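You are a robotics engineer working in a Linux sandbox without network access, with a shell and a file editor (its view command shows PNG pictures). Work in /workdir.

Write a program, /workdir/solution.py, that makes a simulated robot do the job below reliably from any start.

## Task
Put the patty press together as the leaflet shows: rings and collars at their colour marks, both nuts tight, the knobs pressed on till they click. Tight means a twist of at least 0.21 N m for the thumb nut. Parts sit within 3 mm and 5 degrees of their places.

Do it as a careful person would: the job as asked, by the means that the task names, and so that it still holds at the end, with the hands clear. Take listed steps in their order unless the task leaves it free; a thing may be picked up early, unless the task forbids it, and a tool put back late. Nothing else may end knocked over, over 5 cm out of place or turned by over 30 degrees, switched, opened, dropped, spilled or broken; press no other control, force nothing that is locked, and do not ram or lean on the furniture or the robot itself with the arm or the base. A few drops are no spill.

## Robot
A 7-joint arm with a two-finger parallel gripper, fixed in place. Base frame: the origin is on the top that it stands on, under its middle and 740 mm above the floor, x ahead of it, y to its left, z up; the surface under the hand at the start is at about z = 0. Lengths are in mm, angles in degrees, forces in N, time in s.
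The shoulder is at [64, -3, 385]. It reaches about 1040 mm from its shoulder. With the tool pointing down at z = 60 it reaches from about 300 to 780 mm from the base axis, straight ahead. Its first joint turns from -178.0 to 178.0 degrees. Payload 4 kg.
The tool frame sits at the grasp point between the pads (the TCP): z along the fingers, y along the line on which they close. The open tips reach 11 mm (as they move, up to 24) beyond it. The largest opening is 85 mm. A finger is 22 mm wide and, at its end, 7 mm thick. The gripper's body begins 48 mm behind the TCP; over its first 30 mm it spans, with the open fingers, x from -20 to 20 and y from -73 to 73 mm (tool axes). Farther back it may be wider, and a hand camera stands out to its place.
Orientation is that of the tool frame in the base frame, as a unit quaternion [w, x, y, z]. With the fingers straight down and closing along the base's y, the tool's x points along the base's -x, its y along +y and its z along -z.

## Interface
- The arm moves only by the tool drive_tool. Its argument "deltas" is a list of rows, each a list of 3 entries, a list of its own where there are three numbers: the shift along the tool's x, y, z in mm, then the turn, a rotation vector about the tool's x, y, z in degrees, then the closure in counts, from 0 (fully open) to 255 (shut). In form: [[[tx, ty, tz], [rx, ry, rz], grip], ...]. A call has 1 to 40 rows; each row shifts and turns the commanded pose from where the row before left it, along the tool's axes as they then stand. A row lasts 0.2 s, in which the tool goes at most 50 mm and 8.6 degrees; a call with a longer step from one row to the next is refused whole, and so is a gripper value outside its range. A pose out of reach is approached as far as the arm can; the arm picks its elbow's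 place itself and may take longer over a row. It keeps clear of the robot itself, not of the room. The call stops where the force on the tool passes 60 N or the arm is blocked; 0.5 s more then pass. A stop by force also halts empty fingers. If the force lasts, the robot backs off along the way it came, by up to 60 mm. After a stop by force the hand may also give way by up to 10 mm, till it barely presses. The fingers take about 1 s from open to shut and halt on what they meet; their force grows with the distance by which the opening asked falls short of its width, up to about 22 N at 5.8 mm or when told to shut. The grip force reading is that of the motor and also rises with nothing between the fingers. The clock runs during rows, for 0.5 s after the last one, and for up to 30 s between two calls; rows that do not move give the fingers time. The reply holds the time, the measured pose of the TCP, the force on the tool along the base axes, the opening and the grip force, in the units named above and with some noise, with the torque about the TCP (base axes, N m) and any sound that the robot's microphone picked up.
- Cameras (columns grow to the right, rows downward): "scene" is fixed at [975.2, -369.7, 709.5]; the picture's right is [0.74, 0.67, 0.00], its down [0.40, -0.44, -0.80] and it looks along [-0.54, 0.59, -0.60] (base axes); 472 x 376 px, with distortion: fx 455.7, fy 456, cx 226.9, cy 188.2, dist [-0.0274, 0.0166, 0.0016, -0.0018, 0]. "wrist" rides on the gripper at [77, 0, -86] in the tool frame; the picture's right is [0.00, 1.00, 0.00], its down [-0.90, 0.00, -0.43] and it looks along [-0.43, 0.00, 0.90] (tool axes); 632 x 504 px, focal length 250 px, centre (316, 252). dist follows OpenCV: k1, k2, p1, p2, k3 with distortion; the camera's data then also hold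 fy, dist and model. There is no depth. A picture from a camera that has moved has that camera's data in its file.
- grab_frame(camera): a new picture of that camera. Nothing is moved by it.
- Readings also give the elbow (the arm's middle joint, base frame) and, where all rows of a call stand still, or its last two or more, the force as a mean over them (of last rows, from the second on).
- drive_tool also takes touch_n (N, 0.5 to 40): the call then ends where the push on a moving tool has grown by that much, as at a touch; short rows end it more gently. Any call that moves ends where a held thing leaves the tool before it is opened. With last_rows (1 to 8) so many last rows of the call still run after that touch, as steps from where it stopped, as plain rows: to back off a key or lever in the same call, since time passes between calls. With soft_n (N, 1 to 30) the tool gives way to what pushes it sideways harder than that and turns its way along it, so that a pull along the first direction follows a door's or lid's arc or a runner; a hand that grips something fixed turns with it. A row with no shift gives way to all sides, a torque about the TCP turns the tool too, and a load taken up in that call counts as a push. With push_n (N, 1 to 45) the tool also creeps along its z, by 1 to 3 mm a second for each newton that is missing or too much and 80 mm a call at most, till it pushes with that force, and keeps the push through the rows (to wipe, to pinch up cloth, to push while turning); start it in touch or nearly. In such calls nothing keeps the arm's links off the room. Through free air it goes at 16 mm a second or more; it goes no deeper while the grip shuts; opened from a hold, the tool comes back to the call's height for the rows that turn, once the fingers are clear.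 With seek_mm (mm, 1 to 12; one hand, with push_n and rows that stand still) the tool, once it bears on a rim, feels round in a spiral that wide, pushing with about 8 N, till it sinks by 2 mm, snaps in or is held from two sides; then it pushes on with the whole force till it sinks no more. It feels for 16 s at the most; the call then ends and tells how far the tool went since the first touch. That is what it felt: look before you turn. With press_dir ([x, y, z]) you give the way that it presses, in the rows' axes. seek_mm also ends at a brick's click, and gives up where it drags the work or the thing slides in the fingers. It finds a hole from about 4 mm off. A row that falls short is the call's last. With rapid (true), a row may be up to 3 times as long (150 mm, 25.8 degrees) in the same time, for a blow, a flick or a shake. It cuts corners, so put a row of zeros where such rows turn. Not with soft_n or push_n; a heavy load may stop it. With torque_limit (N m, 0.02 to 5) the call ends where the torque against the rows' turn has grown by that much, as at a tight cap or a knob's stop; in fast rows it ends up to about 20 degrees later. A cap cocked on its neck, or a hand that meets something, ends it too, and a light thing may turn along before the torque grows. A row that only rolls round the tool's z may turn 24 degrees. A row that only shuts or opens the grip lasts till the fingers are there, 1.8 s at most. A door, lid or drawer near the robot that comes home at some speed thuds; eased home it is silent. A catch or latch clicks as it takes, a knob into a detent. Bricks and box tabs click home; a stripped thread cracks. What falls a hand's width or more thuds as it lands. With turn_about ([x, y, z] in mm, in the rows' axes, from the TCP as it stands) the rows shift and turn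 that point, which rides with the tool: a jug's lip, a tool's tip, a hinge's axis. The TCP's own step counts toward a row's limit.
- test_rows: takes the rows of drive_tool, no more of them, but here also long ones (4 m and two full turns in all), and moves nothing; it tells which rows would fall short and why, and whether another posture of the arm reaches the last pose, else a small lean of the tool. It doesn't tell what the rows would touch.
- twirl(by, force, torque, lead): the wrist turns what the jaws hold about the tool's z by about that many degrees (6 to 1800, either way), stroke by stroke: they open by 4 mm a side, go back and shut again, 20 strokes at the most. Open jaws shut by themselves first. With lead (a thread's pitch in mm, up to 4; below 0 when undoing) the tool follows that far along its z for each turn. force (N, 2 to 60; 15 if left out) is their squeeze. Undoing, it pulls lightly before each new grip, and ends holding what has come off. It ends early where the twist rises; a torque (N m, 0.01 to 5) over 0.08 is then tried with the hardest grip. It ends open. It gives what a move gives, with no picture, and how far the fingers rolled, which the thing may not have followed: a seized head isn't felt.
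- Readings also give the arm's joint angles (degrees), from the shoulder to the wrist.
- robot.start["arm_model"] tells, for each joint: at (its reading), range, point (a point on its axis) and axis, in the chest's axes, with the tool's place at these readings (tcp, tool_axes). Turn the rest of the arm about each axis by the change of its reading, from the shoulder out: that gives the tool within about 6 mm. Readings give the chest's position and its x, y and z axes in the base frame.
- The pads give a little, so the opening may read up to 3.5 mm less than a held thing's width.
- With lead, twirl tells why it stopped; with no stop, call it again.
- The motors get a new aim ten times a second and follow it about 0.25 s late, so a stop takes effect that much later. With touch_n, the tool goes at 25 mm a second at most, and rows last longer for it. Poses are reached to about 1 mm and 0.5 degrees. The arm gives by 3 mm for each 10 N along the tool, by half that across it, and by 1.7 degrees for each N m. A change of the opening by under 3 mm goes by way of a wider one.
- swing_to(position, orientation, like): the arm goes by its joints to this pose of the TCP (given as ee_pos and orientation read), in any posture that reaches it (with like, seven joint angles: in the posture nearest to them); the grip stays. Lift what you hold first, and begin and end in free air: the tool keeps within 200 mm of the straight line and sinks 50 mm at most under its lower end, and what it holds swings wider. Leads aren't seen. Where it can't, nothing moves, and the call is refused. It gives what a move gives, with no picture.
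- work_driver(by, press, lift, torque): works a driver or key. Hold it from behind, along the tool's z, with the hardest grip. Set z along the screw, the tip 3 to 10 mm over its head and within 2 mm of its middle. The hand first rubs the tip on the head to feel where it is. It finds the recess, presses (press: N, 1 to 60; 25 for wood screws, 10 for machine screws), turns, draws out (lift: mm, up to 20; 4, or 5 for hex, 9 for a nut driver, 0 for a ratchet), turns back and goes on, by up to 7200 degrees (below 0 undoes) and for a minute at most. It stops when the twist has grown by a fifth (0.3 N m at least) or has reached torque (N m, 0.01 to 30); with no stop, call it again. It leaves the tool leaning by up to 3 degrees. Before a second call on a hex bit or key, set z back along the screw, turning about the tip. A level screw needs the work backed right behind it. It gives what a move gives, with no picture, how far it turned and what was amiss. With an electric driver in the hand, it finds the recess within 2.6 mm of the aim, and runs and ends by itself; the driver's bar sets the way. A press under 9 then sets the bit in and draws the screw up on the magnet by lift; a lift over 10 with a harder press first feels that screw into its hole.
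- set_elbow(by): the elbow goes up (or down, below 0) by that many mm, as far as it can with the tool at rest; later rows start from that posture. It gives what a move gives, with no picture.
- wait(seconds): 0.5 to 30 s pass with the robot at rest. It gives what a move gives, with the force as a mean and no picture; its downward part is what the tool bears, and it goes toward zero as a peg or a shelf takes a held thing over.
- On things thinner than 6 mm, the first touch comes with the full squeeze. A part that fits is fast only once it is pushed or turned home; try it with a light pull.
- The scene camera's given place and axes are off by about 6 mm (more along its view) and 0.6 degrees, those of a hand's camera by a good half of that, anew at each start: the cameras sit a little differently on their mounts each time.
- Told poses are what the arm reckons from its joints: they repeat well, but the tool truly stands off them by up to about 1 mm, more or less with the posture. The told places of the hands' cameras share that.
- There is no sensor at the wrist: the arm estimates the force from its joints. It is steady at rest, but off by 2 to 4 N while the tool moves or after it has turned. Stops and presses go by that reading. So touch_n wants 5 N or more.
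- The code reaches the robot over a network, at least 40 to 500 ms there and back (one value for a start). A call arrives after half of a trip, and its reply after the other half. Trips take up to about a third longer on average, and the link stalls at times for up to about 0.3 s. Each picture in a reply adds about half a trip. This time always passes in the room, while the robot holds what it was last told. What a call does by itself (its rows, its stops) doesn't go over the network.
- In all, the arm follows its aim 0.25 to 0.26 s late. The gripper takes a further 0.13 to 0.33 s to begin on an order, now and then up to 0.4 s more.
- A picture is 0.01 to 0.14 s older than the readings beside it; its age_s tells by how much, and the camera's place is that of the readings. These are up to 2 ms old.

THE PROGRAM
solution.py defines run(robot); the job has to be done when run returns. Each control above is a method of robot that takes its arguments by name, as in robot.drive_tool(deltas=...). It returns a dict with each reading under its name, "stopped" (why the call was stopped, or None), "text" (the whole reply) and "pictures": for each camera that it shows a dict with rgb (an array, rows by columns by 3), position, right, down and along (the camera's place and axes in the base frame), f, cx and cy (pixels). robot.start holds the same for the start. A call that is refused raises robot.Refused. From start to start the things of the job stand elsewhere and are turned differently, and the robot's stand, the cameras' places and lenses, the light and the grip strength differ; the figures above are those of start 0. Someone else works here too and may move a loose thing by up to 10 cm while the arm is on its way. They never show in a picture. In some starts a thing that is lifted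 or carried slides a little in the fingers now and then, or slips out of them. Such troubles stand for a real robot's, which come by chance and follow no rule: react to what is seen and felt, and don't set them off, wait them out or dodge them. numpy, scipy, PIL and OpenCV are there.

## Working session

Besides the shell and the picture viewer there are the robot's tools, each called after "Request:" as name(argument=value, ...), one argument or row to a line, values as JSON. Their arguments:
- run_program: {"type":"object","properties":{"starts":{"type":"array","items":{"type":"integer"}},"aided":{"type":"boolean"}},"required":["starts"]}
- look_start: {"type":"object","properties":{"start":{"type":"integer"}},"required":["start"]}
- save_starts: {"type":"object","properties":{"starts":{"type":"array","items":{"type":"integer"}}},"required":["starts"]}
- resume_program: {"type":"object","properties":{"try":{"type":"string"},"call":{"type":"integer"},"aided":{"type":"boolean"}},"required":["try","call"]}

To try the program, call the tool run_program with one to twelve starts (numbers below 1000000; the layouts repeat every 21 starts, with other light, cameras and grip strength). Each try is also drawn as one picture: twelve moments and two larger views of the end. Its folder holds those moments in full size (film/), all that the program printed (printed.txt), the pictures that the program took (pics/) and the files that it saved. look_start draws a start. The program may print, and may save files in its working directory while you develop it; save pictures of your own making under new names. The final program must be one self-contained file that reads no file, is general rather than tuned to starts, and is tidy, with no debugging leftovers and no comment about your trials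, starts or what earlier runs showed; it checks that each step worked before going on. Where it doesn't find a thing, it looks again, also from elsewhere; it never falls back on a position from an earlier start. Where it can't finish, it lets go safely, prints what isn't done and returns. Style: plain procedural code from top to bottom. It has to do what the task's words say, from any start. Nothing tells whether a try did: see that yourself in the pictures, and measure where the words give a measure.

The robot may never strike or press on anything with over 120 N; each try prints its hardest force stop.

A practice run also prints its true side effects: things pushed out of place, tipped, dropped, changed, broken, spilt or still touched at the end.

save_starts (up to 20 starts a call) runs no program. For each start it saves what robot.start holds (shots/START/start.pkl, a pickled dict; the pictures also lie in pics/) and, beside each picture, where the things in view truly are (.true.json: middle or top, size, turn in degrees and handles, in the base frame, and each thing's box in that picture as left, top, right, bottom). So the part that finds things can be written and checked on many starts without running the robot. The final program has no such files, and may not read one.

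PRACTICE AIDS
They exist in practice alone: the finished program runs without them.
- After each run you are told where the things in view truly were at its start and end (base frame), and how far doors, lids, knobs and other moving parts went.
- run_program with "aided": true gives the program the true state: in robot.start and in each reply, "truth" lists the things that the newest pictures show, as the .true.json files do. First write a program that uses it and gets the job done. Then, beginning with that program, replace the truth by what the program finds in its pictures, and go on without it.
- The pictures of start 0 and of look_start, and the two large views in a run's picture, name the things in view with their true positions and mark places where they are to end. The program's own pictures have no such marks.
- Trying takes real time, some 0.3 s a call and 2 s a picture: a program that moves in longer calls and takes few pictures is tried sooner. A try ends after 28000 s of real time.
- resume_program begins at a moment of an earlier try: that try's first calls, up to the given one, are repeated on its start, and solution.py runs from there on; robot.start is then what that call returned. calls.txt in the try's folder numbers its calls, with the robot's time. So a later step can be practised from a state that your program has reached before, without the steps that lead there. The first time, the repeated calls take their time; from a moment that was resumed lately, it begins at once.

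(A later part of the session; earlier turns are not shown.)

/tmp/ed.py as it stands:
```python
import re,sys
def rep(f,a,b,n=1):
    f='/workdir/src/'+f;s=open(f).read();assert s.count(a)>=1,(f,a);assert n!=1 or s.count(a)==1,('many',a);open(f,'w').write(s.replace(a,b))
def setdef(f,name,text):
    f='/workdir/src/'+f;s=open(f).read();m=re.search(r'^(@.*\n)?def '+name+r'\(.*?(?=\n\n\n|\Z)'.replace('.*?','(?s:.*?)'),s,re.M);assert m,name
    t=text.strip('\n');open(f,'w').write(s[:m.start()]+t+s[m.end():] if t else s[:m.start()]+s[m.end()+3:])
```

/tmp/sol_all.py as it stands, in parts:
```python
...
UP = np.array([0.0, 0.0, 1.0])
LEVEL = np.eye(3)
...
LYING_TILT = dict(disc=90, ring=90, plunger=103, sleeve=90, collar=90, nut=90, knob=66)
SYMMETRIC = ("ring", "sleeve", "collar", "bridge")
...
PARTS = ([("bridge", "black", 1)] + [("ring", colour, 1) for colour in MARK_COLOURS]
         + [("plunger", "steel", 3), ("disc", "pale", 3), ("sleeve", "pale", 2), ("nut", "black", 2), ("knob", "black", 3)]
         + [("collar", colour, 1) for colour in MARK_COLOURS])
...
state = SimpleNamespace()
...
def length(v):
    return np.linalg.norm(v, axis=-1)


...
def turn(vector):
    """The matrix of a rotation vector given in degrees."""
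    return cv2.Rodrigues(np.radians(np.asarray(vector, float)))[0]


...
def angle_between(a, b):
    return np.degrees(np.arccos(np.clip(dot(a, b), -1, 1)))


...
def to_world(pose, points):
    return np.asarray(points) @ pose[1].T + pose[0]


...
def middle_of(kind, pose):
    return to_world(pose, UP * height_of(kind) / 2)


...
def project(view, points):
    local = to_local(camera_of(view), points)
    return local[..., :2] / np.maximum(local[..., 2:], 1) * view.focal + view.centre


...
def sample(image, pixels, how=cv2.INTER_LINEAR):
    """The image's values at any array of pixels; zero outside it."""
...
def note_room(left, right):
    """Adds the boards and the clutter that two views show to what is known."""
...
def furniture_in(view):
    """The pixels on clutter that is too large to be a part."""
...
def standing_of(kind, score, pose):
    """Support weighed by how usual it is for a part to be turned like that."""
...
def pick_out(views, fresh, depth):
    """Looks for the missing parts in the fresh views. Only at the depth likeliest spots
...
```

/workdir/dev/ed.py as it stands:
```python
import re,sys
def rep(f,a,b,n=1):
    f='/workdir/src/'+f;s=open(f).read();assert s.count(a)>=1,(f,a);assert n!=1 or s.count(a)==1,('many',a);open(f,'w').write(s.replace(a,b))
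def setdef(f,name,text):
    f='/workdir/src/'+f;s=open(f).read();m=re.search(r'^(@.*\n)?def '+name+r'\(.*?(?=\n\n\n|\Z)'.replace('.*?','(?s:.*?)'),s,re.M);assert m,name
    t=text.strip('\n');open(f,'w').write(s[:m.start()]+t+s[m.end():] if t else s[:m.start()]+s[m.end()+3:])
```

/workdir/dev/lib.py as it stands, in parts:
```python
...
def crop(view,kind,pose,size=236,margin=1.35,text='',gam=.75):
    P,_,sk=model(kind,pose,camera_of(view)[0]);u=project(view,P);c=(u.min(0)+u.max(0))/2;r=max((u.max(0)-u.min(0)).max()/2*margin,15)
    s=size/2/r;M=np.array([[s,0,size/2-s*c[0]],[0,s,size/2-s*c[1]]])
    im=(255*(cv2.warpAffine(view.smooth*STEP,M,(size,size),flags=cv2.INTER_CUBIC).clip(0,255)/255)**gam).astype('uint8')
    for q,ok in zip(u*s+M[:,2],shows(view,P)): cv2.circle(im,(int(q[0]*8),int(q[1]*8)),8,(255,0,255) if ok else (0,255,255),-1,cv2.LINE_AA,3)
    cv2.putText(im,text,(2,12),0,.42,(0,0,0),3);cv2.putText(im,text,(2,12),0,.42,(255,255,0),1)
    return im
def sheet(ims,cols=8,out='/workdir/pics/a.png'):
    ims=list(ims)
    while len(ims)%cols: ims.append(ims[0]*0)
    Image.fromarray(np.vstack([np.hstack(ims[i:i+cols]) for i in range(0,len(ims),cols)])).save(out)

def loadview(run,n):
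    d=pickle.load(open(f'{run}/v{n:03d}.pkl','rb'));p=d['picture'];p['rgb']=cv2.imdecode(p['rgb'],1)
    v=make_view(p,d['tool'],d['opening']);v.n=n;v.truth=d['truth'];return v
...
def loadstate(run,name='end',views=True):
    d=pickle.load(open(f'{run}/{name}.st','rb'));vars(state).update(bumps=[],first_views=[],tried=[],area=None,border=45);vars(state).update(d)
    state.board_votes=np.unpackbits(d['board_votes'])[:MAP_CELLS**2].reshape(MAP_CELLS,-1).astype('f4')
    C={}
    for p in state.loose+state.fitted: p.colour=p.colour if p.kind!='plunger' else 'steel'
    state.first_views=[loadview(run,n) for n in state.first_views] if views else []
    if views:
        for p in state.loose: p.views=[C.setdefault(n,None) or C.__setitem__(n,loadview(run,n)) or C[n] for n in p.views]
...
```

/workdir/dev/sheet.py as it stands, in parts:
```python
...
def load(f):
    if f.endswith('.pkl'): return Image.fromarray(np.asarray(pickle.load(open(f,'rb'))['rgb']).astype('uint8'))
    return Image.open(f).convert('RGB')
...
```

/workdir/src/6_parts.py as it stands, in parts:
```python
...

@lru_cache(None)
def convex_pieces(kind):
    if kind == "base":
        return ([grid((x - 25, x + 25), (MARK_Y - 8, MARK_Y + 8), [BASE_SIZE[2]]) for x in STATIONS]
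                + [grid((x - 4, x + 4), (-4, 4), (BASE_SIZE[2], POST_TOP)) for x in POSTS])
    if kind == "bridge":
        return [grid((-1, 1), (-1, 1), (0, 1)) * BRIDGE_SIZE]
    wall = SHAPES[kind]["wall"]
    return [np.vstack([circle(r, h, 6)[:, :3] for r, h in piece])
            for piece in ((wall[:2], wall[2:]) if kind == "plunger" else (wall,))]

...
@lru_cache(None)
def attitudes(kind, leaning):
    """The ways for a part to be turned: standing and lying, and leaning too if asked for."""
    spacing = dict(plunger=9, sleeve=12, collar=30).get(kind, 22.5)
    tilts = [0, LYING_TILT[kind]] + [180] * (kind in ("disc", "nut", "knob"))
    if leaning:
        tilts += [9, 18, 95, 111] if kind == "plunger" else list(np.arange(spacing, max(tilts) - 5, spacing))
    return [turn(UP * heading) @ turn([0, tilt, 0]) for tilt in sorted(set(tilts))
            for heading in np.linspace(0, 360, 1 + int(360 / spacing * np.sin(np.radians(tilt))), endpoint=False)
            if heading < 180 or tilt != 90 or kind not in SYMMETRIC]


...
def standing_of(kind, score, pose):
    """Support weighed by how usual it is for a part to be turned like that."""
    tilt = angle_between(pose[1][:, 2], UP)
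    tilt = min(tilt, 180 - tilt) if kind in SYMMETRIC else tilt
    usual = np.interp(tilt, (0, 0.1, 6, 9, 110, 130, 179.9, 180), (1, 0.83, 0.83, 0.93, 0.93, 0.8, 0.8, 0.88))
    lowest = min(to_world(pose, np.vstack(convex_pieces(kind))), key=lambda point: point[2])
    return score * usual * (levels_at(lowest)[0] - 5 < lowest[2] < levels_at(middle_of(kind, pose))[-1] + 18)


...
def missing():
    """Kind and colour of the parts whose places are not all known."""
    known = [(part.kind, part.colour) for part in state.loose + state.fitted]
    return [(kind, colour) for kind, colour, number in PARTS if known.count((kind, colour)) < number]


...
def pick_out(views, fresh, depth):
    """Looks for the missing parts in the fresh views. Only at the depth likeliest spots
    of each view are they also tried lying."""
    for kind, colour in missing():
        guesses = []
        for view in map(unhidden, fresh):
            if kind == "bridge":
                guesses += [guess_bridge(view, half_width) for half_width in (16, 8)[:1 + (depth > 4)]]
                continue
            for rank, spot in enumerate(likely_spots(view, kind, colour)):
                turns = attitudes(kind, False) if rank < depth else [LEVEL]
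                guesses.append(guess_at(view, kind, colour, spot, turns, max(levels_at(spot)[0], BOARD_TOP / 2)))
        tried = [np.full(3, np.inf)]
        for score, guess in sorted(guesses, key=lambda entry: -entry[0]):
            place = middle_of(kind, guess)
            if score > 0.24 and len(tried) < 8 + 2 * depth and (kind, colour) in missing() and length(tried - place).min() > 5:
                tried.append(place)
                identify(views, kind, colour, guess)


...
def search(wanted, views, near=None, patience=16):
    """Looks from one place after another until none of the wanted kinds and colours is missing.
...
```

View /workdir/pics/a.png

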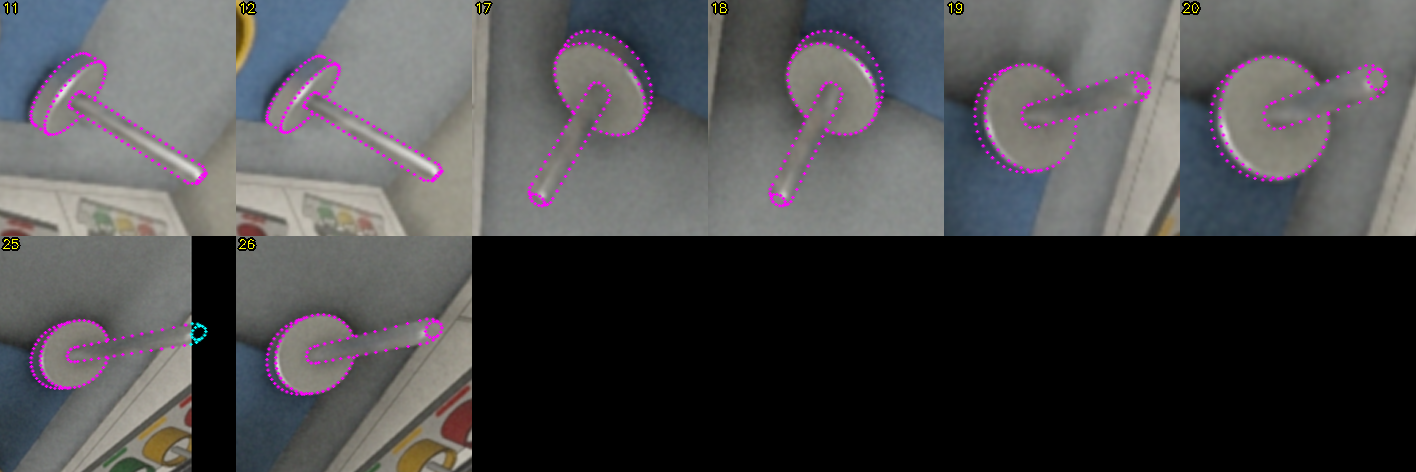

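```bash
cd /workdir/dev; python - <<'E'
from ed import *
setdef('6_parts.py','attitudes','''@lru_cache(None)
def attitudes(kind, leaning):
    """The ways for a part to be turned: standing and lying, and at all tilts between if asked for."""
    spacing = dict(plunger=9, sleeve=12, collar=30).get(kind, 22.5)
    tilts = [0, LYING_TILT[kind]] + ([10, 19] if kind == "plunger" else [] if kind in SYMMETRIC else [180])
    if leaning:
        tilts += [95, 111] if kind == "plunger" else list(np.arange(spacing, max(tilts) - 5, spacing))
    return [turn(UP * heading) @ turn([0, tilt, 0]) for tilt in sorted(set(tilts))
            for heading in np.linspace(0, 360, 1 + int(360 / spacing * np.sin(np.radians(tilt))), endpoint=False)
            if heading < 180 or tilt != 90 or kind not in SYMMETRIC]''')
rep('6_parts.py',"turns = attitudes(kind, False) if rank < depth else [LEVEL]","turns = attitudes(kind, rank < depth // 5) if rank < depth else [LEVEL]")
rep('6_parts.py',"of each view are they also tried lying.","of each view are they also tried lying, and at a fifth of those leaning.")
E
cat > t8.py <<'E'
# t8.py RUNGLOB k n : replays the first survey
from lib import *
import lib,re
class Done(Exception): pass
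runs=sorted(sum([glob.glob('/workdir/runs/'+g) for g in sys.argv[1].split(',')],[]))[int(sys.argv[2])::int(sys.argv[3])]
for r in runs:
    s=int(r.split('start')[-1]);c=min(int(re.search(r'c(\d+)\.st',f).group(1)) for f in glob.glob(r+'/c*.st'))
    loadstate(r,f'c{c}',views=False);old=state.loose;ns=pickle.load(open(f'{r}/c{c}.st','rb'))['first_views']
    state.loose=[];state.fitted=[];state.area=None;state.clutter=np.zeros((0,3));V=[loadview(r,n) for n in ns];t=time.time();n=[0]
    def look_twice():
        if n[0]+2>len(V): raise Done
        n[0]+=2;note_room(*V[n[0]-2:n[0]]);return V[n[0]-2:n[0]]
    hist=[]
    lib.travel=lambda *a:hist.append(missing());lib.best_lookout=lambda *a:None;lib.look_twice=look_twice
    try: search(missing(),sum([look_twice() for _ in range(4)],[]),patience=10)
    except Done: print('ran out',end=' ')
    odd=[f'{p.kind} {p.pose[0].round()} t{angle_between(p.pose[1][:,2],UP):.0f} s{p.score:.2f}' for p in state.loose if not any(q.kind==p.kind and length(middle_of(q.kind,q.pose)-middle_of(p.kind,p.pose))<3 for q in old)]
    print(s,n,len(V),f'{time.time()-t:.0f}s',missing(),'last',[k for k,_ in hist[-1]] if hist else '','min %.2f'%min(p.score for p in state.loose),odd,flush=True)
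E
export OMP_NUM_THREADS=1 OPENBLAS_NUM_THREADS=1; (python t8.py '029*' 0 2 > /tmp/a0 2>&1 & python t8.py '029*' 1 2 > /tmp/a1 2>&1; wait); cat /tmp/a0 /tmp/a1
```

```text
210 [16] 16 46s [] last ['sleeve'] min 0.57 []
218 [16] 16 39s [] last ['bridge', 'knob'] min 0.60 []
221 [14] 14 32s [] last ['ring', 'plunger'] min 0.57 []
224 [16] 22 41s [] last ['plunger', 'disc'] min 0.56 []
226 [20] 28 65s [] last ['plunger'] min 0.57 ['plunger [-197.  445.    8.] t19 s0.59']
229 [16] 16 51s [] last ['disc', 'sleeve'] min 0.63 []
215 [16] 16 39s [] last ['ring'] min 0.61 []
219 [16] 16 53s [] last ['plunger', 'sleeve'] min 0.56 []
222 [12] 12 35s [] last ['ring', 'plunger', 'disc'] min 0.59 []
225 [16] 16 37s [] last ['disc'] min 0.54 []
228 [18] 28 62s [] last ['plunger'] min 0.48 []
230 [18] 18 46s [] last ['plunger'] min 0.57 []
```

```bash
cd /workdir/dev; cat > t42.py <<'E'
from lib import *
import re
ims=[]
for r in sorted(glob.glob('/workdir/runs/02[0-9]_*')):
    C=[int(re.search(r'c(\d+)\.st',f).group(1)) for f in glob.glob(r+'/c*.st')]
    if not C: continue
    c=min(C);loadstate(r,f'c{c}',False)
    low=[p for p in state.loose if p.score<.545]
    if low or c>44: print(r[-12:],c,missing(),[f'{p.kind} {p.pose[0].round()} t{angle_between(p.pose[1][:,2],UP):.0f} s{p.score:.2f}' for p in low])
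    for p in low:
        if p.score<.52: ims+=[crop(loadview(r,n),p.kind,p.pose,180,text=f'{r[-3:]} {n} {p.score:.2f}') for n in p.views[:4]]
sheet(ims[:32],8)
E
python t42.py
```

```text
021_start107 58 [('plunger', 'steel')] ['plunger [297. 119.   8.] t0 s0.52']
021_start115 26 [] ['plunger [ 20. 447.   8.] t0 s0.52']
021_start125 35 [] ['plunger [ 47. 390.   8.] t0 s0.54']
021_start129 61 [('nut', 'black')] []
021_start130 34 [] ['plunger [ 88. 404.   8.] t0 s0.48']
021_start137 34 [] ['plunger [-109.  391.    6.] t15 s0.53']
022_start107 52 [] ['plunger [231. 368.   9.] t20 s0.52']
022_start121 38 [] ['plunger [-198.  446.    8.] t18 s0.54', 'plunger [-250.  263.    0.] t0 s0.54']
022_start130 35 [] ['plunger [ 88. 403.   8.] t0 s0.53', 'ring [-35. 316.   8.] t0 s0.53']
022_start132 35 [] ['plunger [-196.  435.    0.] t0 s0.51']
022_start137 51 [] ['bridge [726. 325.  21.] t0 s0.52', 'collar [587. 154.  11.] t92 s0.53', 'plunger [-177.  295.    0.] t0 s0.53']
022_start138 35 [] ['plunger [-34. 525.   0.] t0 s0.53', 'plunger [-321.  327.    8.] t0 s0.53']
023_start107 52 [] []
023_start121 34 [] ['plunger [-199.  446.    8.] t16 s0.52']
023_start130 47 [] ['plunger [ 88. 404.   8.] t0 s0.51', 'plunger [-222.  388.    0.] t0 s0.51']
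024_start108 36 [] ['plunger [160. 425.   8.] t0 s0.54']
024_start112 47 [] ['plunger [184.  94.   0.] t0 s0.54', 'plunger [ 72. 389.   8.] t0 s0.54', 'plunger [-50. 444.   8.] t0 s0.50']
024_start120 27 [] ['plunger [-46. 394.   8.] t0 s0.49']
024_start123 34 [] ['plunger [145. 443.   8.] t0 s0.49']
024_start125 38 [] ['plunger [225. 153.   0.] t0 s0.54']
029_start224 47 [] []
029_start225 34 [] ['plunger [-267.  380.    0.] t0 s0.54']
029_start226 62 [('plunger', 'steel')] []
029_start228 60 [] ['plunger [146. 443.   8.] t0 s0.54']
```

View /workdir/pics/a.png

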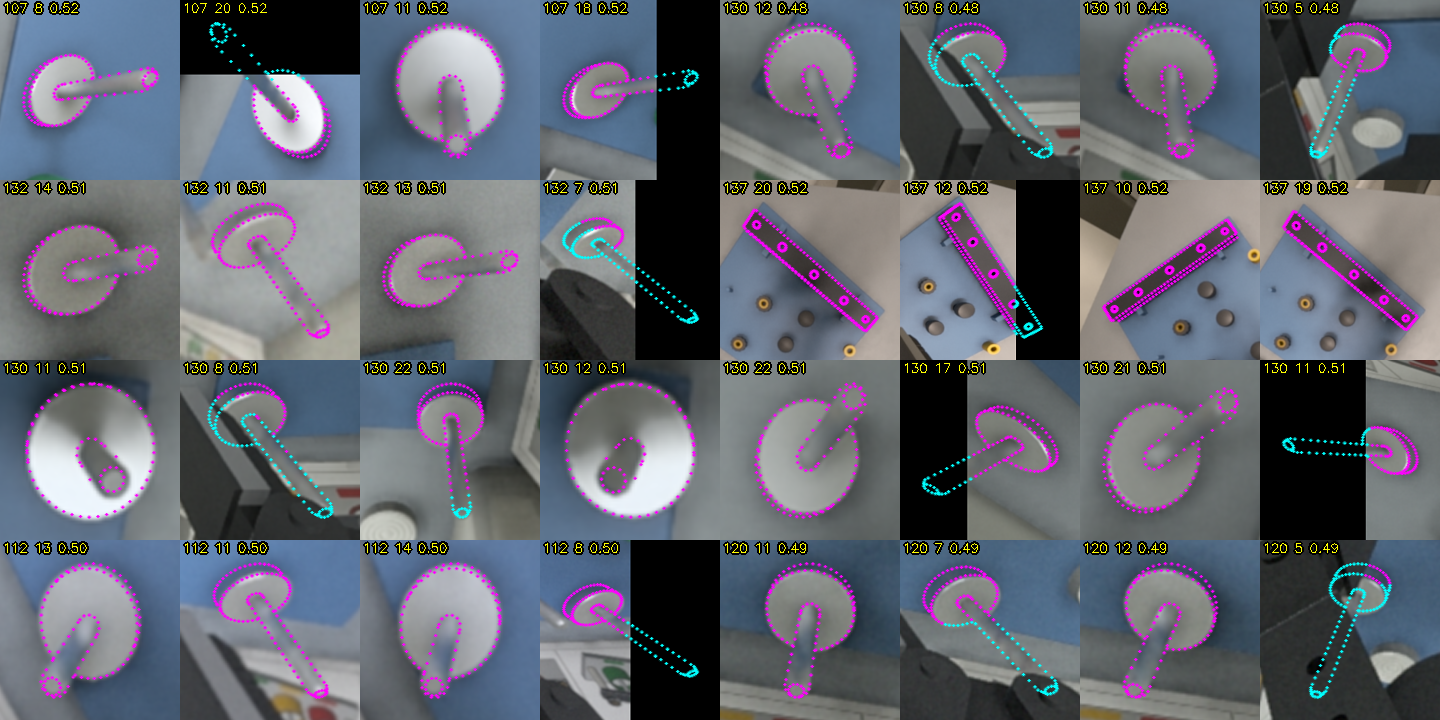

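```bash
cd /workdir/dev; cat > t43.py <<'E'
# false-positive levels: pretend one more of each kind is missing
from lib import *
import lib,re
lib.PARTS=[(k,c,n+1) for k,c,n in PARTS if k in sys.argv[3].split(',')]
runs=sorted(glob.glob('/workdir/runs/029_*')+glob.glob('/workdir/runs/022_*'))[int(sys.argv[1])::int(sys.argv[2])]
rec=lib.recognise
for r in runs:
    c=min(int(re.search(r'c(\d+)\.st',f).group(1)) for f in glob.glob(r+'/c*.st'));loadstate(r,f'c{c}');V=state.first_views;state.first_views=[];out=[]
    def recognise(views,kind,colour,guess):
        k,c,s,p=rec(views,kind,colour,guess);f=np.mean([sample(furniture_in(v),project(v,to_world(p,UP*8))) for v in views]) if s>.3 else 0
        out.append((round(float(standing_of(k,s,p)-.15*f*f-.04*(len(views)<3)),2),k,p[0].round().tolist(),int(angle_between(p[1][:,2],UP))));return k,c,0,p
    lib.recognise=recognise
    pick_out(V,V[::2],20);out.sort(reverse=True);print(r[-3:],[next((o for o in out if o[1]==k),None) for k in sys.argv[3].split(',')],flush=True)
E
export OMP_NUM_THREADS=1 OPENBLAS_NUM_THREADS=1; (timeout 560 python t43.py 0 2 plunger > /tmp/a0 2>&1 & timeout 560 python t43.py 1 2 plunger > /tmp/a1 2>&1; wait); cat /tmp/a0 /tmp/a1
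```

```text
107 [(0.22, 'plunger', [272.0, 475.0, 21.0], 101)]
130 [(0.25, 'plunger', [424.0, 629.0, 25.0], 101)]
132 [(0.27, 'plunger', [121.0, 523.0, 28.0], 97)]
134 [(0.39, 'plunger', [17.0, 487.0, 38.0], 110)]
137 [(0.27, 'plunger', [-226.0, 513.0, 32.0], 110)]
140 [(0.37, 'plunger', [-241.0, 507.0, 24.0], 101)]
210 [(0.26, 'plunger', [479.0, 621.0, 21.0], 91)]
218 [(0.43, 'plunger', [470.0, 670.0, 21.0], 92)]
221 [(0.25, 'plunger', [129.0, 152.0, 27.0], 99)]
224 [(0.28, 'plunger', [-241.0, 511.0, 24.0], 105)]
226 [(0.54, 'plunger', [-197.0, 445.0, 9.0], 19)]
229 [(0.37, 'plunger', [-253.0, 510.0, 34.0], 111)]
121 [(0.27, 'plunger', [-327.0, 514.0, 43.0], 110)]
131 [(0.34, 'plunger', [-231.0, 520.0, 29.0], 99)]
133 [(0.25, 'plunger', [449.0, 183.0, 23.0], 101)]
135 [(0.39, 'plunger', [496.0, 222.0, 26.0], 94)]
138 [(0.26, 'plunger', [-219.0, 498.0, 20.0], 90)]
148 [(0.22, 'plunger', [9.0, 509.0, 20.0], 95)]
215 [(0.25, 'plunger', [168.0, 513.0, 0.0], 0)]
219 [(0.33, 'plunger', [818.0, -157.0, 24.0], 94)]
222 [(0.22, 'plunger', [25.0, 683.0, 27.0], 99)]
225 [(0.25, 'plunger', [349.0, 534.0, 38.0], 109)]
228 [(0.26, 'plunger', [470.0, 679.0, 20.0], 96)]
230 [(0.29, 'plunger', [-261.0, 445.0, 33.0], 111)]
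```

```bash
cd /workdir/dev; python - <<'E'
from ed import *
rep('6_parts.py','''    """Support weighed by how usual it is for a part to be turned like that."""''','''    """Support weighed by how usual it is for a part to be turned like that. Little else looks like a standing plunger."""''')
rep('6_parts.py','''    lowest = min(to_world''','''    usual *= 1.13 if kind == "plunger" and tilt < 25 else 1
    lowest = min(to_world''')
E
export OMP_NUM_THREADS=1 OPENBLAS_NUM_THREADS=1; (python t8.py '022*,021_start107,021_start129,023_start130,024_start112' 0 2 > /tmp/a0 2>&1 & python t8.py '022*,021_start107,021_start129,023_start130,024_start112' 1 2 > /tmp/a1 2>&1; wait); cat /tmp/a0 /tmp/a1
```

```text
107 [28] 28 108s [('plunger', 'steel')] last ['plunger'] min 0.52 []
ran out 107 [16] 16 50s [('disc', 'pale')] last ['disc'] min 0.50 ['plunger [136. 384.   1.] t12 s0.50']
130 [16] 16 43s [] last ['sleeve'] min 0.53 []
132 [16] 16 43s [] last ['bridge', 'plunger'] min 0.53 []
ran out 134 [12] 12 21s [('nut', 'black')] last ['nut'] min 0.53 []
137 [18] 24 50s [] last ['plunger'] min 0.49 ['plunger [-166.  295.    8.] t0 s0.49']
140 [16] 16 26s [] last ['disc'] min 0.63 []
130 [22] 22 67s [] last ['plunger'] min 0.51 []
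129 [28] 28 79s [] last ['nut'] min 0.53 ['nut [576. 475.   5.] t38 s0.53']
121 [12] 18 27s [] last ['plunger', 'disc'] min 0.50 ['knob [489. 291.  14.] t27 s0.73']
ran out 131 [12] 12 23s [('disc', 'pale')] last ['disc'] min 0.58 []
133 [18] 18 56s [] last ['plunger'] min 0.62 []
135 [16] 16 43s [] last ['sleeve'] min 0.57 ['disc [496. 265.  32.] t90 s0.57']
ran out 138 [16] 16 61s [('disc', 'pale')] last ['disc'] min 0.53 ['plunger [-195.  120.    7.] t19 s0.67']
148 [14] 14 20s [] last ['plunger'] min 0.60 []
112 [22] 22 59s [] last ['sleeve'] min 0.50 []
```

```bash
cd /workdir/dev; python - <<'E'
s=open('t8.py').read()
s=s.replace("    print(s,n,len(V)","""    O=[p for p in state.loose if not any(q.kind==p.kind and length(middle_of(q.kind,q.pose)-middle_of(p.kind,p.pose))<3 for q in old)]
    for p in O:
        q=min(old,key=lambda q:length(q.pose[0]-p.pose[0]));odd.append(f'OLD {q.kind} {q.pose[0].round()} t{angle_between(q.pose[1][:,2],UP):.0f} s{q.score:.2f}')
        ims+=([crop(v,p.kind,p.pose,180,text=f'{s} {v.n}') for v in p.views[:4]]+[np.zeros((180,180,3),'uint8')]*4)[:4]
    if ims: pickle.dump(ims,open(f'/tmp/ims{sys.argv[2]}.pkl','wb'))
    print(s,n,len(V)""").replace("for r in runs:","ims=[]\nfor r in runs:")
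open('t8.py','w').write(s)
E
cat > t8.sh <<'E'
#!/bin/bash
cd /workdir/dev; rm -f /tmp/ims?.pkl; export OMP_NUM_THREADS=1 OPENBLAS_NUM_THREADS=1; python t8.py "$1" 0 2 > /tmp/a0 2>&1 & python t8.py "$1" 1 2 > /tmp/a1 2>&1; wait; cat /tmp/a0 /tmp/a1
python -c "
from lib import *
I=sum([pickle.load(open(f,'rb')) for f in sorted(glob.glob('/tmp/ims?.pkl'))],[])
I and sheet(I,8)"
E
chmod +x t8.sh; ./t8.sh 022_start107,022_start137,022_start138,022_start135,022_start121
```

```text
ran out 107 [16] 16 49s [('disc', 'pale')] last ['disc'] min 0.50 ['plunger [136. 384.   1.] t12 s0.50', 'OLD disc [138. 383.   0.] t0 s0.76']
135 [16] 16 33s [] last ['sleeve'] min 0.57 ['disc [496. 265.  32.] t90 s0.57', 'OLD plunger [409. 234.   8.] t0 s0.58']
ran out 138 [16] 16 47s [('disc', 'pale')] last ['disc'] min 0.53 ['plunger [-195.  120.    7.] t19 s0.67', 'OLD disc [-195.  122.    8.] t0 s0.71']
121 [12] 18 27s [] last ['plunger', 'disc'] min 0.50 ['knob [489. 291.  14.] t27 s0.73', 'OLD knob [496. 290.   8.] t0 s0.70']
137 [18] 24 51s [] last ['plunger'] min 0.49 ['plunger [-166.  295.    8.] t0 s0.49', 'OLD plunger [-177.  295.    0.] t0 s0.53']
```

View /workdir/pics/a.png

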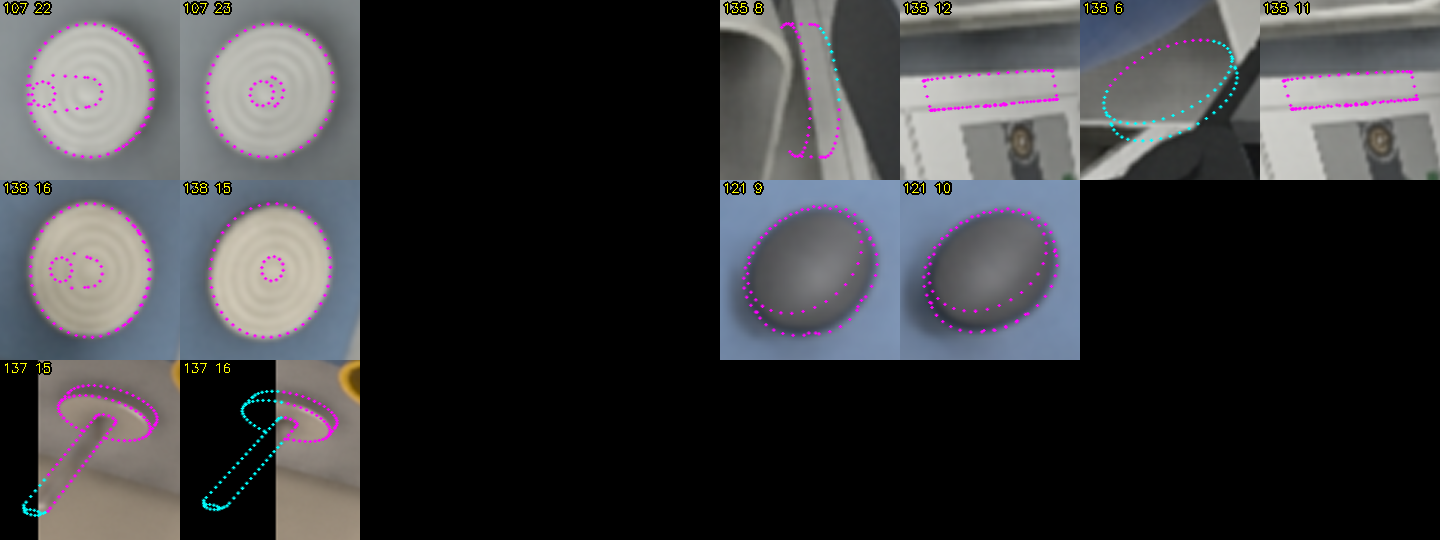

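```bash
cd /workdir && wc -l src/*.py && cat src/6_parts.py
```

```text
  357 src/1_head.py
  237 src/2_vision.py
  120 src/3_room.py
  137 src/4_moving.py
  110 src/5_finding.py
  375 src/6_parts.py
  145 src/7_planning.py
  456 src/8_handling.py
   46 src/9_run.py
 1983 total
# ---------------------------------------------------------------- finding the parts

SEARCH_REACH = dict(ring=22, plunger=22, disc=22, sleeve=24, nut=16, knob=16, collar=16)
CONVINCING = 0.48


def unhidden(view, near=None, without=None):
    """The view without the robot, the base's marks and posts, and the other known parts."""
    return hiding(without_robot(view), [to_world(pose, piece) for kind, pose in bodies(without)
                                        if near is None or kind not in SHAPES or length(pose[0] - near) < 150
                                        for piece in convex_pieces(kind)])


@lru_cache(None)
def convex_pieces(kind):
    if kind == "base":
        return ([grid((x - 25, x + 25), (MARK_Y - 8, MARK_Y + 8), [BASE_SIZE[2]]) for x in STATIONS]
                + [grid((x - 4, x + 4), (-4, 4), (BASE_SIZE[2], POST_TOP)) for x in POSTS])
    if kind == "bridge":
        return [grid((-1, 1), (-1, 1), (0, 1)) * BRIDGE_SIZE]
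    wall = SHAPES[kind]["wall"]
    return [np.vstack([circle(r, h, 6)[:, :3] for r, h in piece])
            for piece in ((wall[:2], wall[2:]) if kind == "plunger" else (wall,))]


def best_views(views, place, without=None, most=5):
    """A few near views in which a place shows, from directions as different as can be."""
    views = [view for view in views if shows(view, place) and length(camera_of(view)[0] - place) < 650]
    chosen = []
    while views and len(chosen) < most:
        rays = np.array([camera_of(view)[0] - place for view in views])
        apart = [angle_between(unit(rays), unit(camera_of(view)[0] - place)) for view in chosen]
        merit = (10 + np.min(apart + [np.full(len(rays), 30)], 0)) / length(rays) ** 2
        view = unhidden(views.pop(merit.argmax()), place, without)
        if shows(view, place + circle(8, 0, 6)[:, :3]).mean() > 0.4:
            chosen.append(view)
    return chosen


def resting(kind, axes, middle, level):
    """The pose of a part with these axes that has its middle over a place and rests on a level."""
    place = middle - axes[:, 2] * height_of(kind) / 2
    return np.r_[place[:2], level - (np.vstack(convex_pieces(kind)) @ axes[2]).min()], axes


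@lru_cache(None)
def attitudes(kind, leaning):
    """The ways for a part to be turned: standing and lying, and at all tilts between if asked for."""
    spacing = dict(plunger=9, sleeve=12, collar=30).get(kind, 22.5)
    tilts = [0, LYING_TILT[kind]] + ([10, 19] if kind == "plunger" else [] if kind in SYMMETRIC else [180])
    if leaning:
        tilts += [95, 111] if kind == "plunger" else list(np.arange(spacing, max(tilts) - 5, spacing))
    return [turn(UP * heading) @ turn([0, tilt, 0]) for tilt in sorted(set(tilts))
            for heading in np.linspace(0, 360, 1 + int(360 / spacing * np.sin(np.radians(tilt))), endpoint=False)
            if heading < 180 or tilt != 90 or kind not in SYMMETRIC]


def spots_below(view, level):
    """A square of places 4 mm apart under the camera, and which of them are near enough to judge."""
    eye = camera_of(view)[0]
    steps = np.arange(-450, 450, 4)
    spots = grid(eye[0] + steps, eye[1] + steps, [level]).reshape(len(steps), -1, 3)
    return spots, length(spots - eye) < 560


def likely_spots(view, kind, colour):
    """Places where the view shows the part's colour and edges that run all ways, best first."""
    spots, near = spots_below(view, 15)
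    pixels = project(view, spots)
    field = view.field * STEP * view.clear[..., None]
    layers = cv2.GaussianBlur(np.dstack([field, length(field), tinted(view, colour)]), (0, 0), 1.5)
    size = (int(max(radius_of(kind), 14) / 4) * 2 + 3,) * 2
    layers = cv2.GaussianBlur(cv2.blur(sample(layers, pixels) * near[..., None], size), (0, 0), 1.5)
    score = (layers[..., 2] - length(layers[..., :2])) * np.minimum(1, layers[..., 3] / 0.25) ** 2
    score *= 1 - 0.75 * sample(furniture_in(view), pixels)
    found = []
    while score.max() > 0.025 and len(found) < 70:
        i, j = np.unravel_index(score.argmax(), score.shape)
        found.append(spots[i, j])
        cv2.circle(score, (int(j), int(i)), SEARCH_REACH[kind] // 3, 0, -1)
    return found


def guess_bridge(view, half_width):
    """The best match for a long black bar in a view, as score and pose."""
    spots, near = spots_below(view, 27)
    black = (sample(tinted(view, "black"), project(view, spots)) * near).astype(np.float32)
    offsets = grid(*[np.arange(-160, 161, 4)] * 2, [0]).reshape(81, 81, 3)
    found = []
    for heading in range(0, 180, 3):
        x, y, _ = np.moveaxis(np.abs(offsets @ turn(UP * heading)) - [BRIDGE_SIZE[0], half_width, 0], -1, 0)
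        bar, flanks = (x < 0) & (y < 0), (np.maximum(x, y) > 5) & (np.maximum(x, y) < 18)
        scores = cv2.filter2D(black, -1, bar / bar.sum() - flanks / flanks.sum(), borderType=cv2.BORDER_CONSTANT)
        found.append((scores.max(), (spots.reshape(-1, 3)[scores.argmax()] - 7 * UP, turn(UP * heading))))
    return best_of(found)


def furniture_in(view):
    """The pixels on clutter that is too large to be a part."""
    taken = np.zeros((MAP_CELLS, MAP_CELLS), np.uint8)
    taken[cells_of(state.clutter)] = 1
    _, labels, stats, _ = cv2.connectedComponentsWithStats(cv2.dilate(taken, np.ones((4, 4))))
    labels = labels[cells_of(state.clutter)]
    tall = np.bincount(labels, state.clutter[:, 2] > 50, len(stats)) > 50
    x, y = project(view, state.clutter[(tall & (stats[:, 2:4].max(1) * CELL > 100))[labels]]).astype(int).T
    mask = np.zeros(view.clear.shape, np.uint8)
    mask[np.clip(y, 0, mask.shape[0] - 1), np.clip(x, 0, mask.shape[1] - 1)] = 1
    return cv2.erode(cv2.dilate(mask, np.ones((35, 35))), np.ones((21, 21)))


def guess_at(view, kind, colour, spot, turns, level):
    """The best match near a spot among these ways for the part to rest on a level, as score and pose."""
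    eye = camera_of(view)[0]
    pace = 1.7 * max(eye[2] - spot[2], 100) / view.focal
    shifts = grid(*[np.arange(-SEARCH_REACH[kind], SEARCH_REACH[kind], pace)] * 2, [0])
    found = []
    for axes in turns:
        pose = resting(kind, axes, spot, level)
        heart = to_world(pose, UP * 8) if kind == "plunger" else middle_of(kind, pose)
        pose = pose[0] + on_level(view, project(view, spot), heart[2]) - heart, axes
        scores = match(view, kind, colour, pose, shifts)
        found.append((scores.max(), (pose[0] + shifts[scores.argmax()], axes)))
    return best_of(found)


def span_of(kind, pose):
    """The heights of a part's lowest and highest point."""
    heights = to_world(pose, np.vstack(convex_pieces(kind)))[:, 2]
    return heights.min(), heights.max()


def flipped(kind, pose):
    return compose(pose, (UP * height_of(kind), turn([180, 0, 0])))


def settle(views, kind, colour, guess):
    """Fits a loose part, and stands it flat on table, board or base where the views allow that.
    Returns support and pose."""
    free = fit(views, kind, guess, [4, 4, 4] + ([2, 2, 4] if kind == "bridge" else [12, 12, 12]), (4, 3, 3, 2, 1.5))
    flats = []
    for pose in (guess, free):
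        vertical = UP * np.sign(pose[1][2, 2])
        tilt = angle_between(pose[1][:, 2], vertical)
        if tilt < (np.degrees(BOARD_TOP * 0.42 / radius_of(kind)) if kind in SHAPES else 1.5):
            middle, axes = middle_of(kind, pose), turn_onto(pose[1][:, 2], vertical) @ pose[1]
            low = max(middle[2] - height_of(kind) / 2, levels_at(middle)[0])
            levels = [z for z in levels_at(middle) if abs(z - low) < 5.5]
            flats += [fit(views, kind, resting(kind, axes, middle, z), [4, 4, 0 if levels else 4, 0, 0, 4], (3, 2, 1.5))
                      for z in levels or [low]]
    score = support(views, kind, colour, free)
    flat = best_of([(support(views, kind, colour, flat), flat) for flat in flats] + [(0.0, free)])
    return flat if flat[0] > (0.8 if tilt < 7 else 0.9) * score else (score, free)


def over_base(points):
    """Whether any of the points is over the base."""
    return (np.abs(to_local(state.base, points)) < BASE_SIZE)[..., :2].all(-1).any()


def levels_at(place):
    """The heights at which a part may rest at a place, lowest first."""
    if not over_base(place):
        return [0, BOARD_TOP]
    x, y, _ = to_local(state.base, place)
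    below = [part.kind for part in state.fitted if part.kind in ("disc", "ring", "bridge")
             and np.hypot((x - part.pose[0][0]) * (part.kind in SHAPES), y) < radius_of(part.kind) + 12]
    return [BASE_SIZE[2]] + sorted({HEIGHTS[kind][1] + height_of(kind) for kind in below})


def standing_of(kind, score, pose):
    """Support weighed by how usual it is for a part to be turned like that. Little else looks like a standing plunger."""
    tilt = angle_between(pose[1][:, 2], UP)
    tilt = min(tilt, 180 - tilt) if kind in SYMMETRIC else tilt
    usual = np.interp(tilt, (0, 0.1, 6, 9, 110, 130, 179.9, 180), (1, 0.83, 0.83, 0.93, 0.93, 0.8, 0.8, 0.88))
    usual *= 1.13 if kind == "plunger" and tilt < 25 else 1
    lowest = min(to_world(pose, np.vstack(convex_pieces(kind))), key=lambda point: point[2])
    return score * usual * (levels_at(lowest)[0] - 5 < lowest[2] < levels_at(middle_of(kind, pose))[-1] + 18)


def pin_down(views, kind, colour, guess):
    """Searches round a guessed pose for the one that all views bear out best. Returns support and pose."""
    middle = middle_of(kind, guess)
    near = np.arange(-9, 9.1, 1.5)
    if kind == "bridge":
        heading = heading_of(guess[1][:, 0])
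        levels, shifts = (4, 17), grid(np.arange(-30, 31, 2), 1.3 * near, (-3.5, 3.5)) @ turn(UP * heading).T
        rounds = [[turn(UP * (heading + change)) for change in range(-3, 4)] + [guess[1]],
                  [turn(UP * (heading + change)) @ turn([0, pitch, 0]) @ turn([side, 0, 0]) for change in range(-4, 5, 2)
                   for pitch in (0, -4, 4, -9, 9, -15, 15, -22, 22) for side in (0, -25, 25, 90)]]
    else:
        levels, shifts = [0], grid(near, near, list({0, 4, BOARD_TOP, *levels_at(middle)}))
        rounds = [[LEVEL, guess[1]], attitudes(kind, True)]
    best = 0.0, guess
    for turns in rounds:
        found = []
        for axes, level in product(turns, levels):
            pose = resting(kind, axes, middle + (kind == "plunger") * 34 * (axes - guess[1])[:, 2], level)
            scores = sum(match(view, kind, colour, pose, shifts) for view in views[:3])
            found.append((scores.max(), (pose[0] + shifts[scores.argmax()], axes)))
        found = [settle(views, kind, colour, pose) for _, pose in sorted(found, key=lambda entry: -entry[0])[:6]]
        best = max(found + [best], key=lambda entry: standing_of(kind, *entry))
        if best[0] < 0.27 and (kind in SHAPES or not state.first_views) or best[0] > 0.6 and best[1][1][2, 2] > 0.999999:
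            break
    return best


def missing():
    """Kind and colour of the parts whose places are not all known."""
    known = [(part.kind, part.colour) for part in state.loose + state.fitted]
    return [(kind, colour) for kind, colour, number in PARTS if known.count((kind, colour)) < number]


def right_way_up(views, kind, pose):
    """The pose, or the same upside down where the views favour that. A disc has a hole in its foot."""
    other = flipped(kind, pose)
    if kind in ("nut", "knob"):
        score, other = settle(views, kind, None, other)
        return other if score > 1.12 * support(views, kind, None, pose) else pose
    votes = 0.0
    for view in views if kind == "disc" else ():
        facing = dot(unit(camera_of(view)[0] - pose[0]), pose[1][:, 2])
        hole, face = (to_world(other if facing > 0 else pose, circle(r, 0, 2)[:, :3]) for r in (2.5, 9))
        if abs(facing) > 0.3 and shows(view, face).all():
            inner, outer = (sample(view.smooth, project(view, points)).mean() for points in (hole, face))
            votes += facing * np.clip(inner / outer - 0.83, -0.1, 0.1)
    return other if votes < 0 else pose


def lacks_grooves(views, pose):
    """Whether near views show the top of what seems a disc, but no grooves in it."""
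    rows = np.vstack([circle(r, 10.5, 1.5) for r in np.arange(8, 19, 0.5)])
    points, tangents = to_world(pose, rows[:, :3]), rows[:, 3:] @ pose[1].T
    scores = []
    for view in views:
        if length(camera_of(view)[0] - pose[0]) < 290 and shows(view, points).mean() > 0.7:
            pixels, normals = outline_pixels(view, points, tangents)
            scores.append(dot(sample(view.field, pixels), doubled(normals)).mean())
    return max(scores, default=1) < 0.05


def recognise(views, kind, colour, guess):
    """What is at a guessed pose, be it the guessed kind or its lookalike: kind, colour, support and pose."""
    score, pose = pin_down(views, kind, colour, guess)
    for plain, marked in LOOKALIKES.items():
        if kind == marked and score < CONVINCING and (plain, COLOURS[plain]) in missing():
            other = pin_down(views, plain, COLOURS[plain], guess)
            if other[0] > max(score, 0.4):
                kind, colour, (score, pose) = plain, COLOURS[plain], other
        if kind == plain and score > 0.4:
            other = pin_down(views, marked, COLOURS[marked], pose)
            if other[0] > (max(0.4, 0.68 * score) if (plain, colour) in missing() else 0.28):
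                return marked, COLOURS[marked], max(other[0], (3 * score + other[0]) / 4), other[1]
    return kind, colour, score, pose


def is_new(kind, score, pose):
    """Whether the first views of the table show no such thing at this pose."""
    earlier = best_views(state.first_views, middle_of(kind, pose))
    return bool(earlier) and support(earlier, kind, None, pose) < 0.55 * score


def identify(views, kind, colour, guess):
    """Takes a guess up among the loose parts if the views bear it out. Less will do where it has newly appeared."""
    views = best_views(views, to_world(guess, UP * 8))
    if len(views) < 2 or length(middle_of(kind, guess)[:2] - SHOULDER[:2]) > 900:
        return
    kind, colour, score, pose = recognise(views, kind, colour, guess)
    if score > CONVINCING - 0.1 and (kind, colour) in missing():
        on_furniture = np.mean([sample(furniture_in(view), project(view, to_world(pose, UP * 8))) for view in views])
        doubt = 0.15 * on_furniture ** 2 + (0.04 if len(views) < 3 else -0.1 * is_new(kind, score, pose))
        if standing_of(kind, score, pose) > CONVINCING + doubt:
            pose = right_way_up(views, kind, pose)
            state.loose.append(SimpleNamespace(kind=kind, colour=colour, pose=pose, views=views, score=score))
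            drop_parts_from_clutter()


def pick_out(views, fresh, depth):
    """Looks for the missing parts in the fresh views. Only at the depth likeliest spots
    of each view are they also tried lying, and at a fifth of those leaning."""
    for kind, colour in missing():
        guesses = []
        for view in map(unhidden, fresh):
            if kind == "bridge":
                guesses += [guess_bridge(view, half_width) for half_width in (16, 8)[:1 + (depth > 4)]]
                continue
            for rank, spot in enumerate(likely_spots(view, kind, colour)):
                turns = attitudes(kind, rank < depth // 5) if rank < depth else [LEVEL]
                guesses.append(guess_at(view, kind, colour, spot, turns, max(levels_at(spot)[0], BOARD_TOP / 2)))
        tried = [np.full(3, np.inf)]
        for score, guess in sorted(guesses, key=lambda entry: -entry[0]):
            place = middle_of(kind, guess)
            if score > 0.24 and len(tried) < 8 + 2 * depth and (kind, colour) in missing() and length(tried - place).min() > 5:
                tried.append(place)
                identify(views, kind, colour, guess)


def pick_out_perched(views, kind, colour):
    """Looks for a round part that has come to rest on top of the fitted ones."""
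    taken = [middle_of(*body) for body in bodies() if body[0] == kind or COLOURS.get(body[0]) == colour == "black"]
    guesses = []
    for spot in to_world(state.base, grid(np.arange(-125, 126, 25), (-25, 0, 25), [50])):
        view = max(views, key=lambda view: shows(view, spot) / length(camera_of(view)[0] - spot))
        guesses += [guess_at(view, kind, colour, np.r_[spot[:2], level + 8], attitudes(kind, True), level)
                    for level in levels_at(spot)]
    guesses = [pose for _, pose in sorted(guesses, key=lambda entry: -entry[0]) if is_apart(kind, pose, taken)]
    found = [pin_down(views, kind, colour, guess) for guess in guesses[:6]]
    score, pose = best_of([entry for entry in found if is_apart(kind, entry[1], taken)] + [(0.0, None)])
    if score > CONVINCING - 0.06:
        pose = right_way_up(views, kind, pose)
        state.loose.append(SimpleNamespace(kind=kind, colour=colour, pose=pose, views=views, score=score))


def is_apart(kind, pose, places):
    return all(length(place - middle_of(kind, pose)) > 14 for place in places)


def forget(part):
    state.loose = [other for other in state.loose if other is not part]
    state.fitted = [other for other in state.fitted if other is not part]


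def recalibrate(views):
    """Betters the camera's calibration with the parts that stand upright."""
    parts = [part for part in state.loose if part.kind in SHAPES and part.pose[1][2, 2] > 0.999999]
    things = [("base", state.base, [3, 3, 0, 0, 0, 1])] + [(part.kind, part.pose, [3, 3, 0, 0, 0, 0]) for part in parts]
    state.base, *poses = calibrate(views, things)
    for part, pose in zip(parts, poses):
        part.pose = pose


def showing(view, part, pose):
    """Support for a known part. From near, gloss and shade can hide that it is black or pale, and the stem
    of a held plunger. The holes of a fitted bridge are filled."""
    outline_only = part is (state.held if part.kind == "plunger" else fitted_at("bridge", 0))
    return support([view], part.kind, part.colour if part.colour in MARK_COLOURS else None, pose, outline_only)


def share_shown(view, part):
    return shows(view, model(part.kind, part.pose, camera_of(view)[0])[0]).mean()


def forget_the_moved(view):
    """Forgets the loose parts whose places a view shows well, but not the parts."""
    for part in state.loose:
        if length(part.pose[0] - camera_of(view)[0]) < 400 and share_shown(view, part) > 0.8:
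            bare = unhidden(view, part.pose[0], part)
            if share_shown(bare, part) > 0.8 and showing(bare, part, fit([bare], part.kind, part.pose, [2] * 3 + [0] * 3)) < 0.3:
                forget(part)


def search(wanted, views, near=None, patience=16):
    """Looks from one place after another until none of the wanted kinds and colours is missing.
    What has been found is measured again with the later views, and struck off if they belie it."""
    known = {id(part): part for part in state.loose}
    forget_the_moved(views[-1])
    pick_out(views, views[::2], 3 if near is None else 20)
    for count in range(1, patience + 2):
        if not set(wanted) & set(missing()) or count % 4 == 1:
            for part in [part for part in state.loose if id(part) not in known]:
                forget(part)
                identify(views, part.kind, part.colour, part.pose)
            pick_out(views, views[-8::2] if count > 4 else [], 8 * count)
        if not set(wanted) & set(missing()) or count > patience:
            return
        close = near is not None and count < 6
        centres = [near] if close else [pose[0] for _, pose in bodies()] + state.visited
        travel(best_lookout(centres, 25 + 15 * count if close else 100, [view.tool for view in views[::2]]))
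        views += look_twice()
        if state.first_views:
            forget_the_moved(views[-1])
        else:
            recalibrate(views[::2])
        pick_out(views, views[-1:], 20 if close else 4)
```

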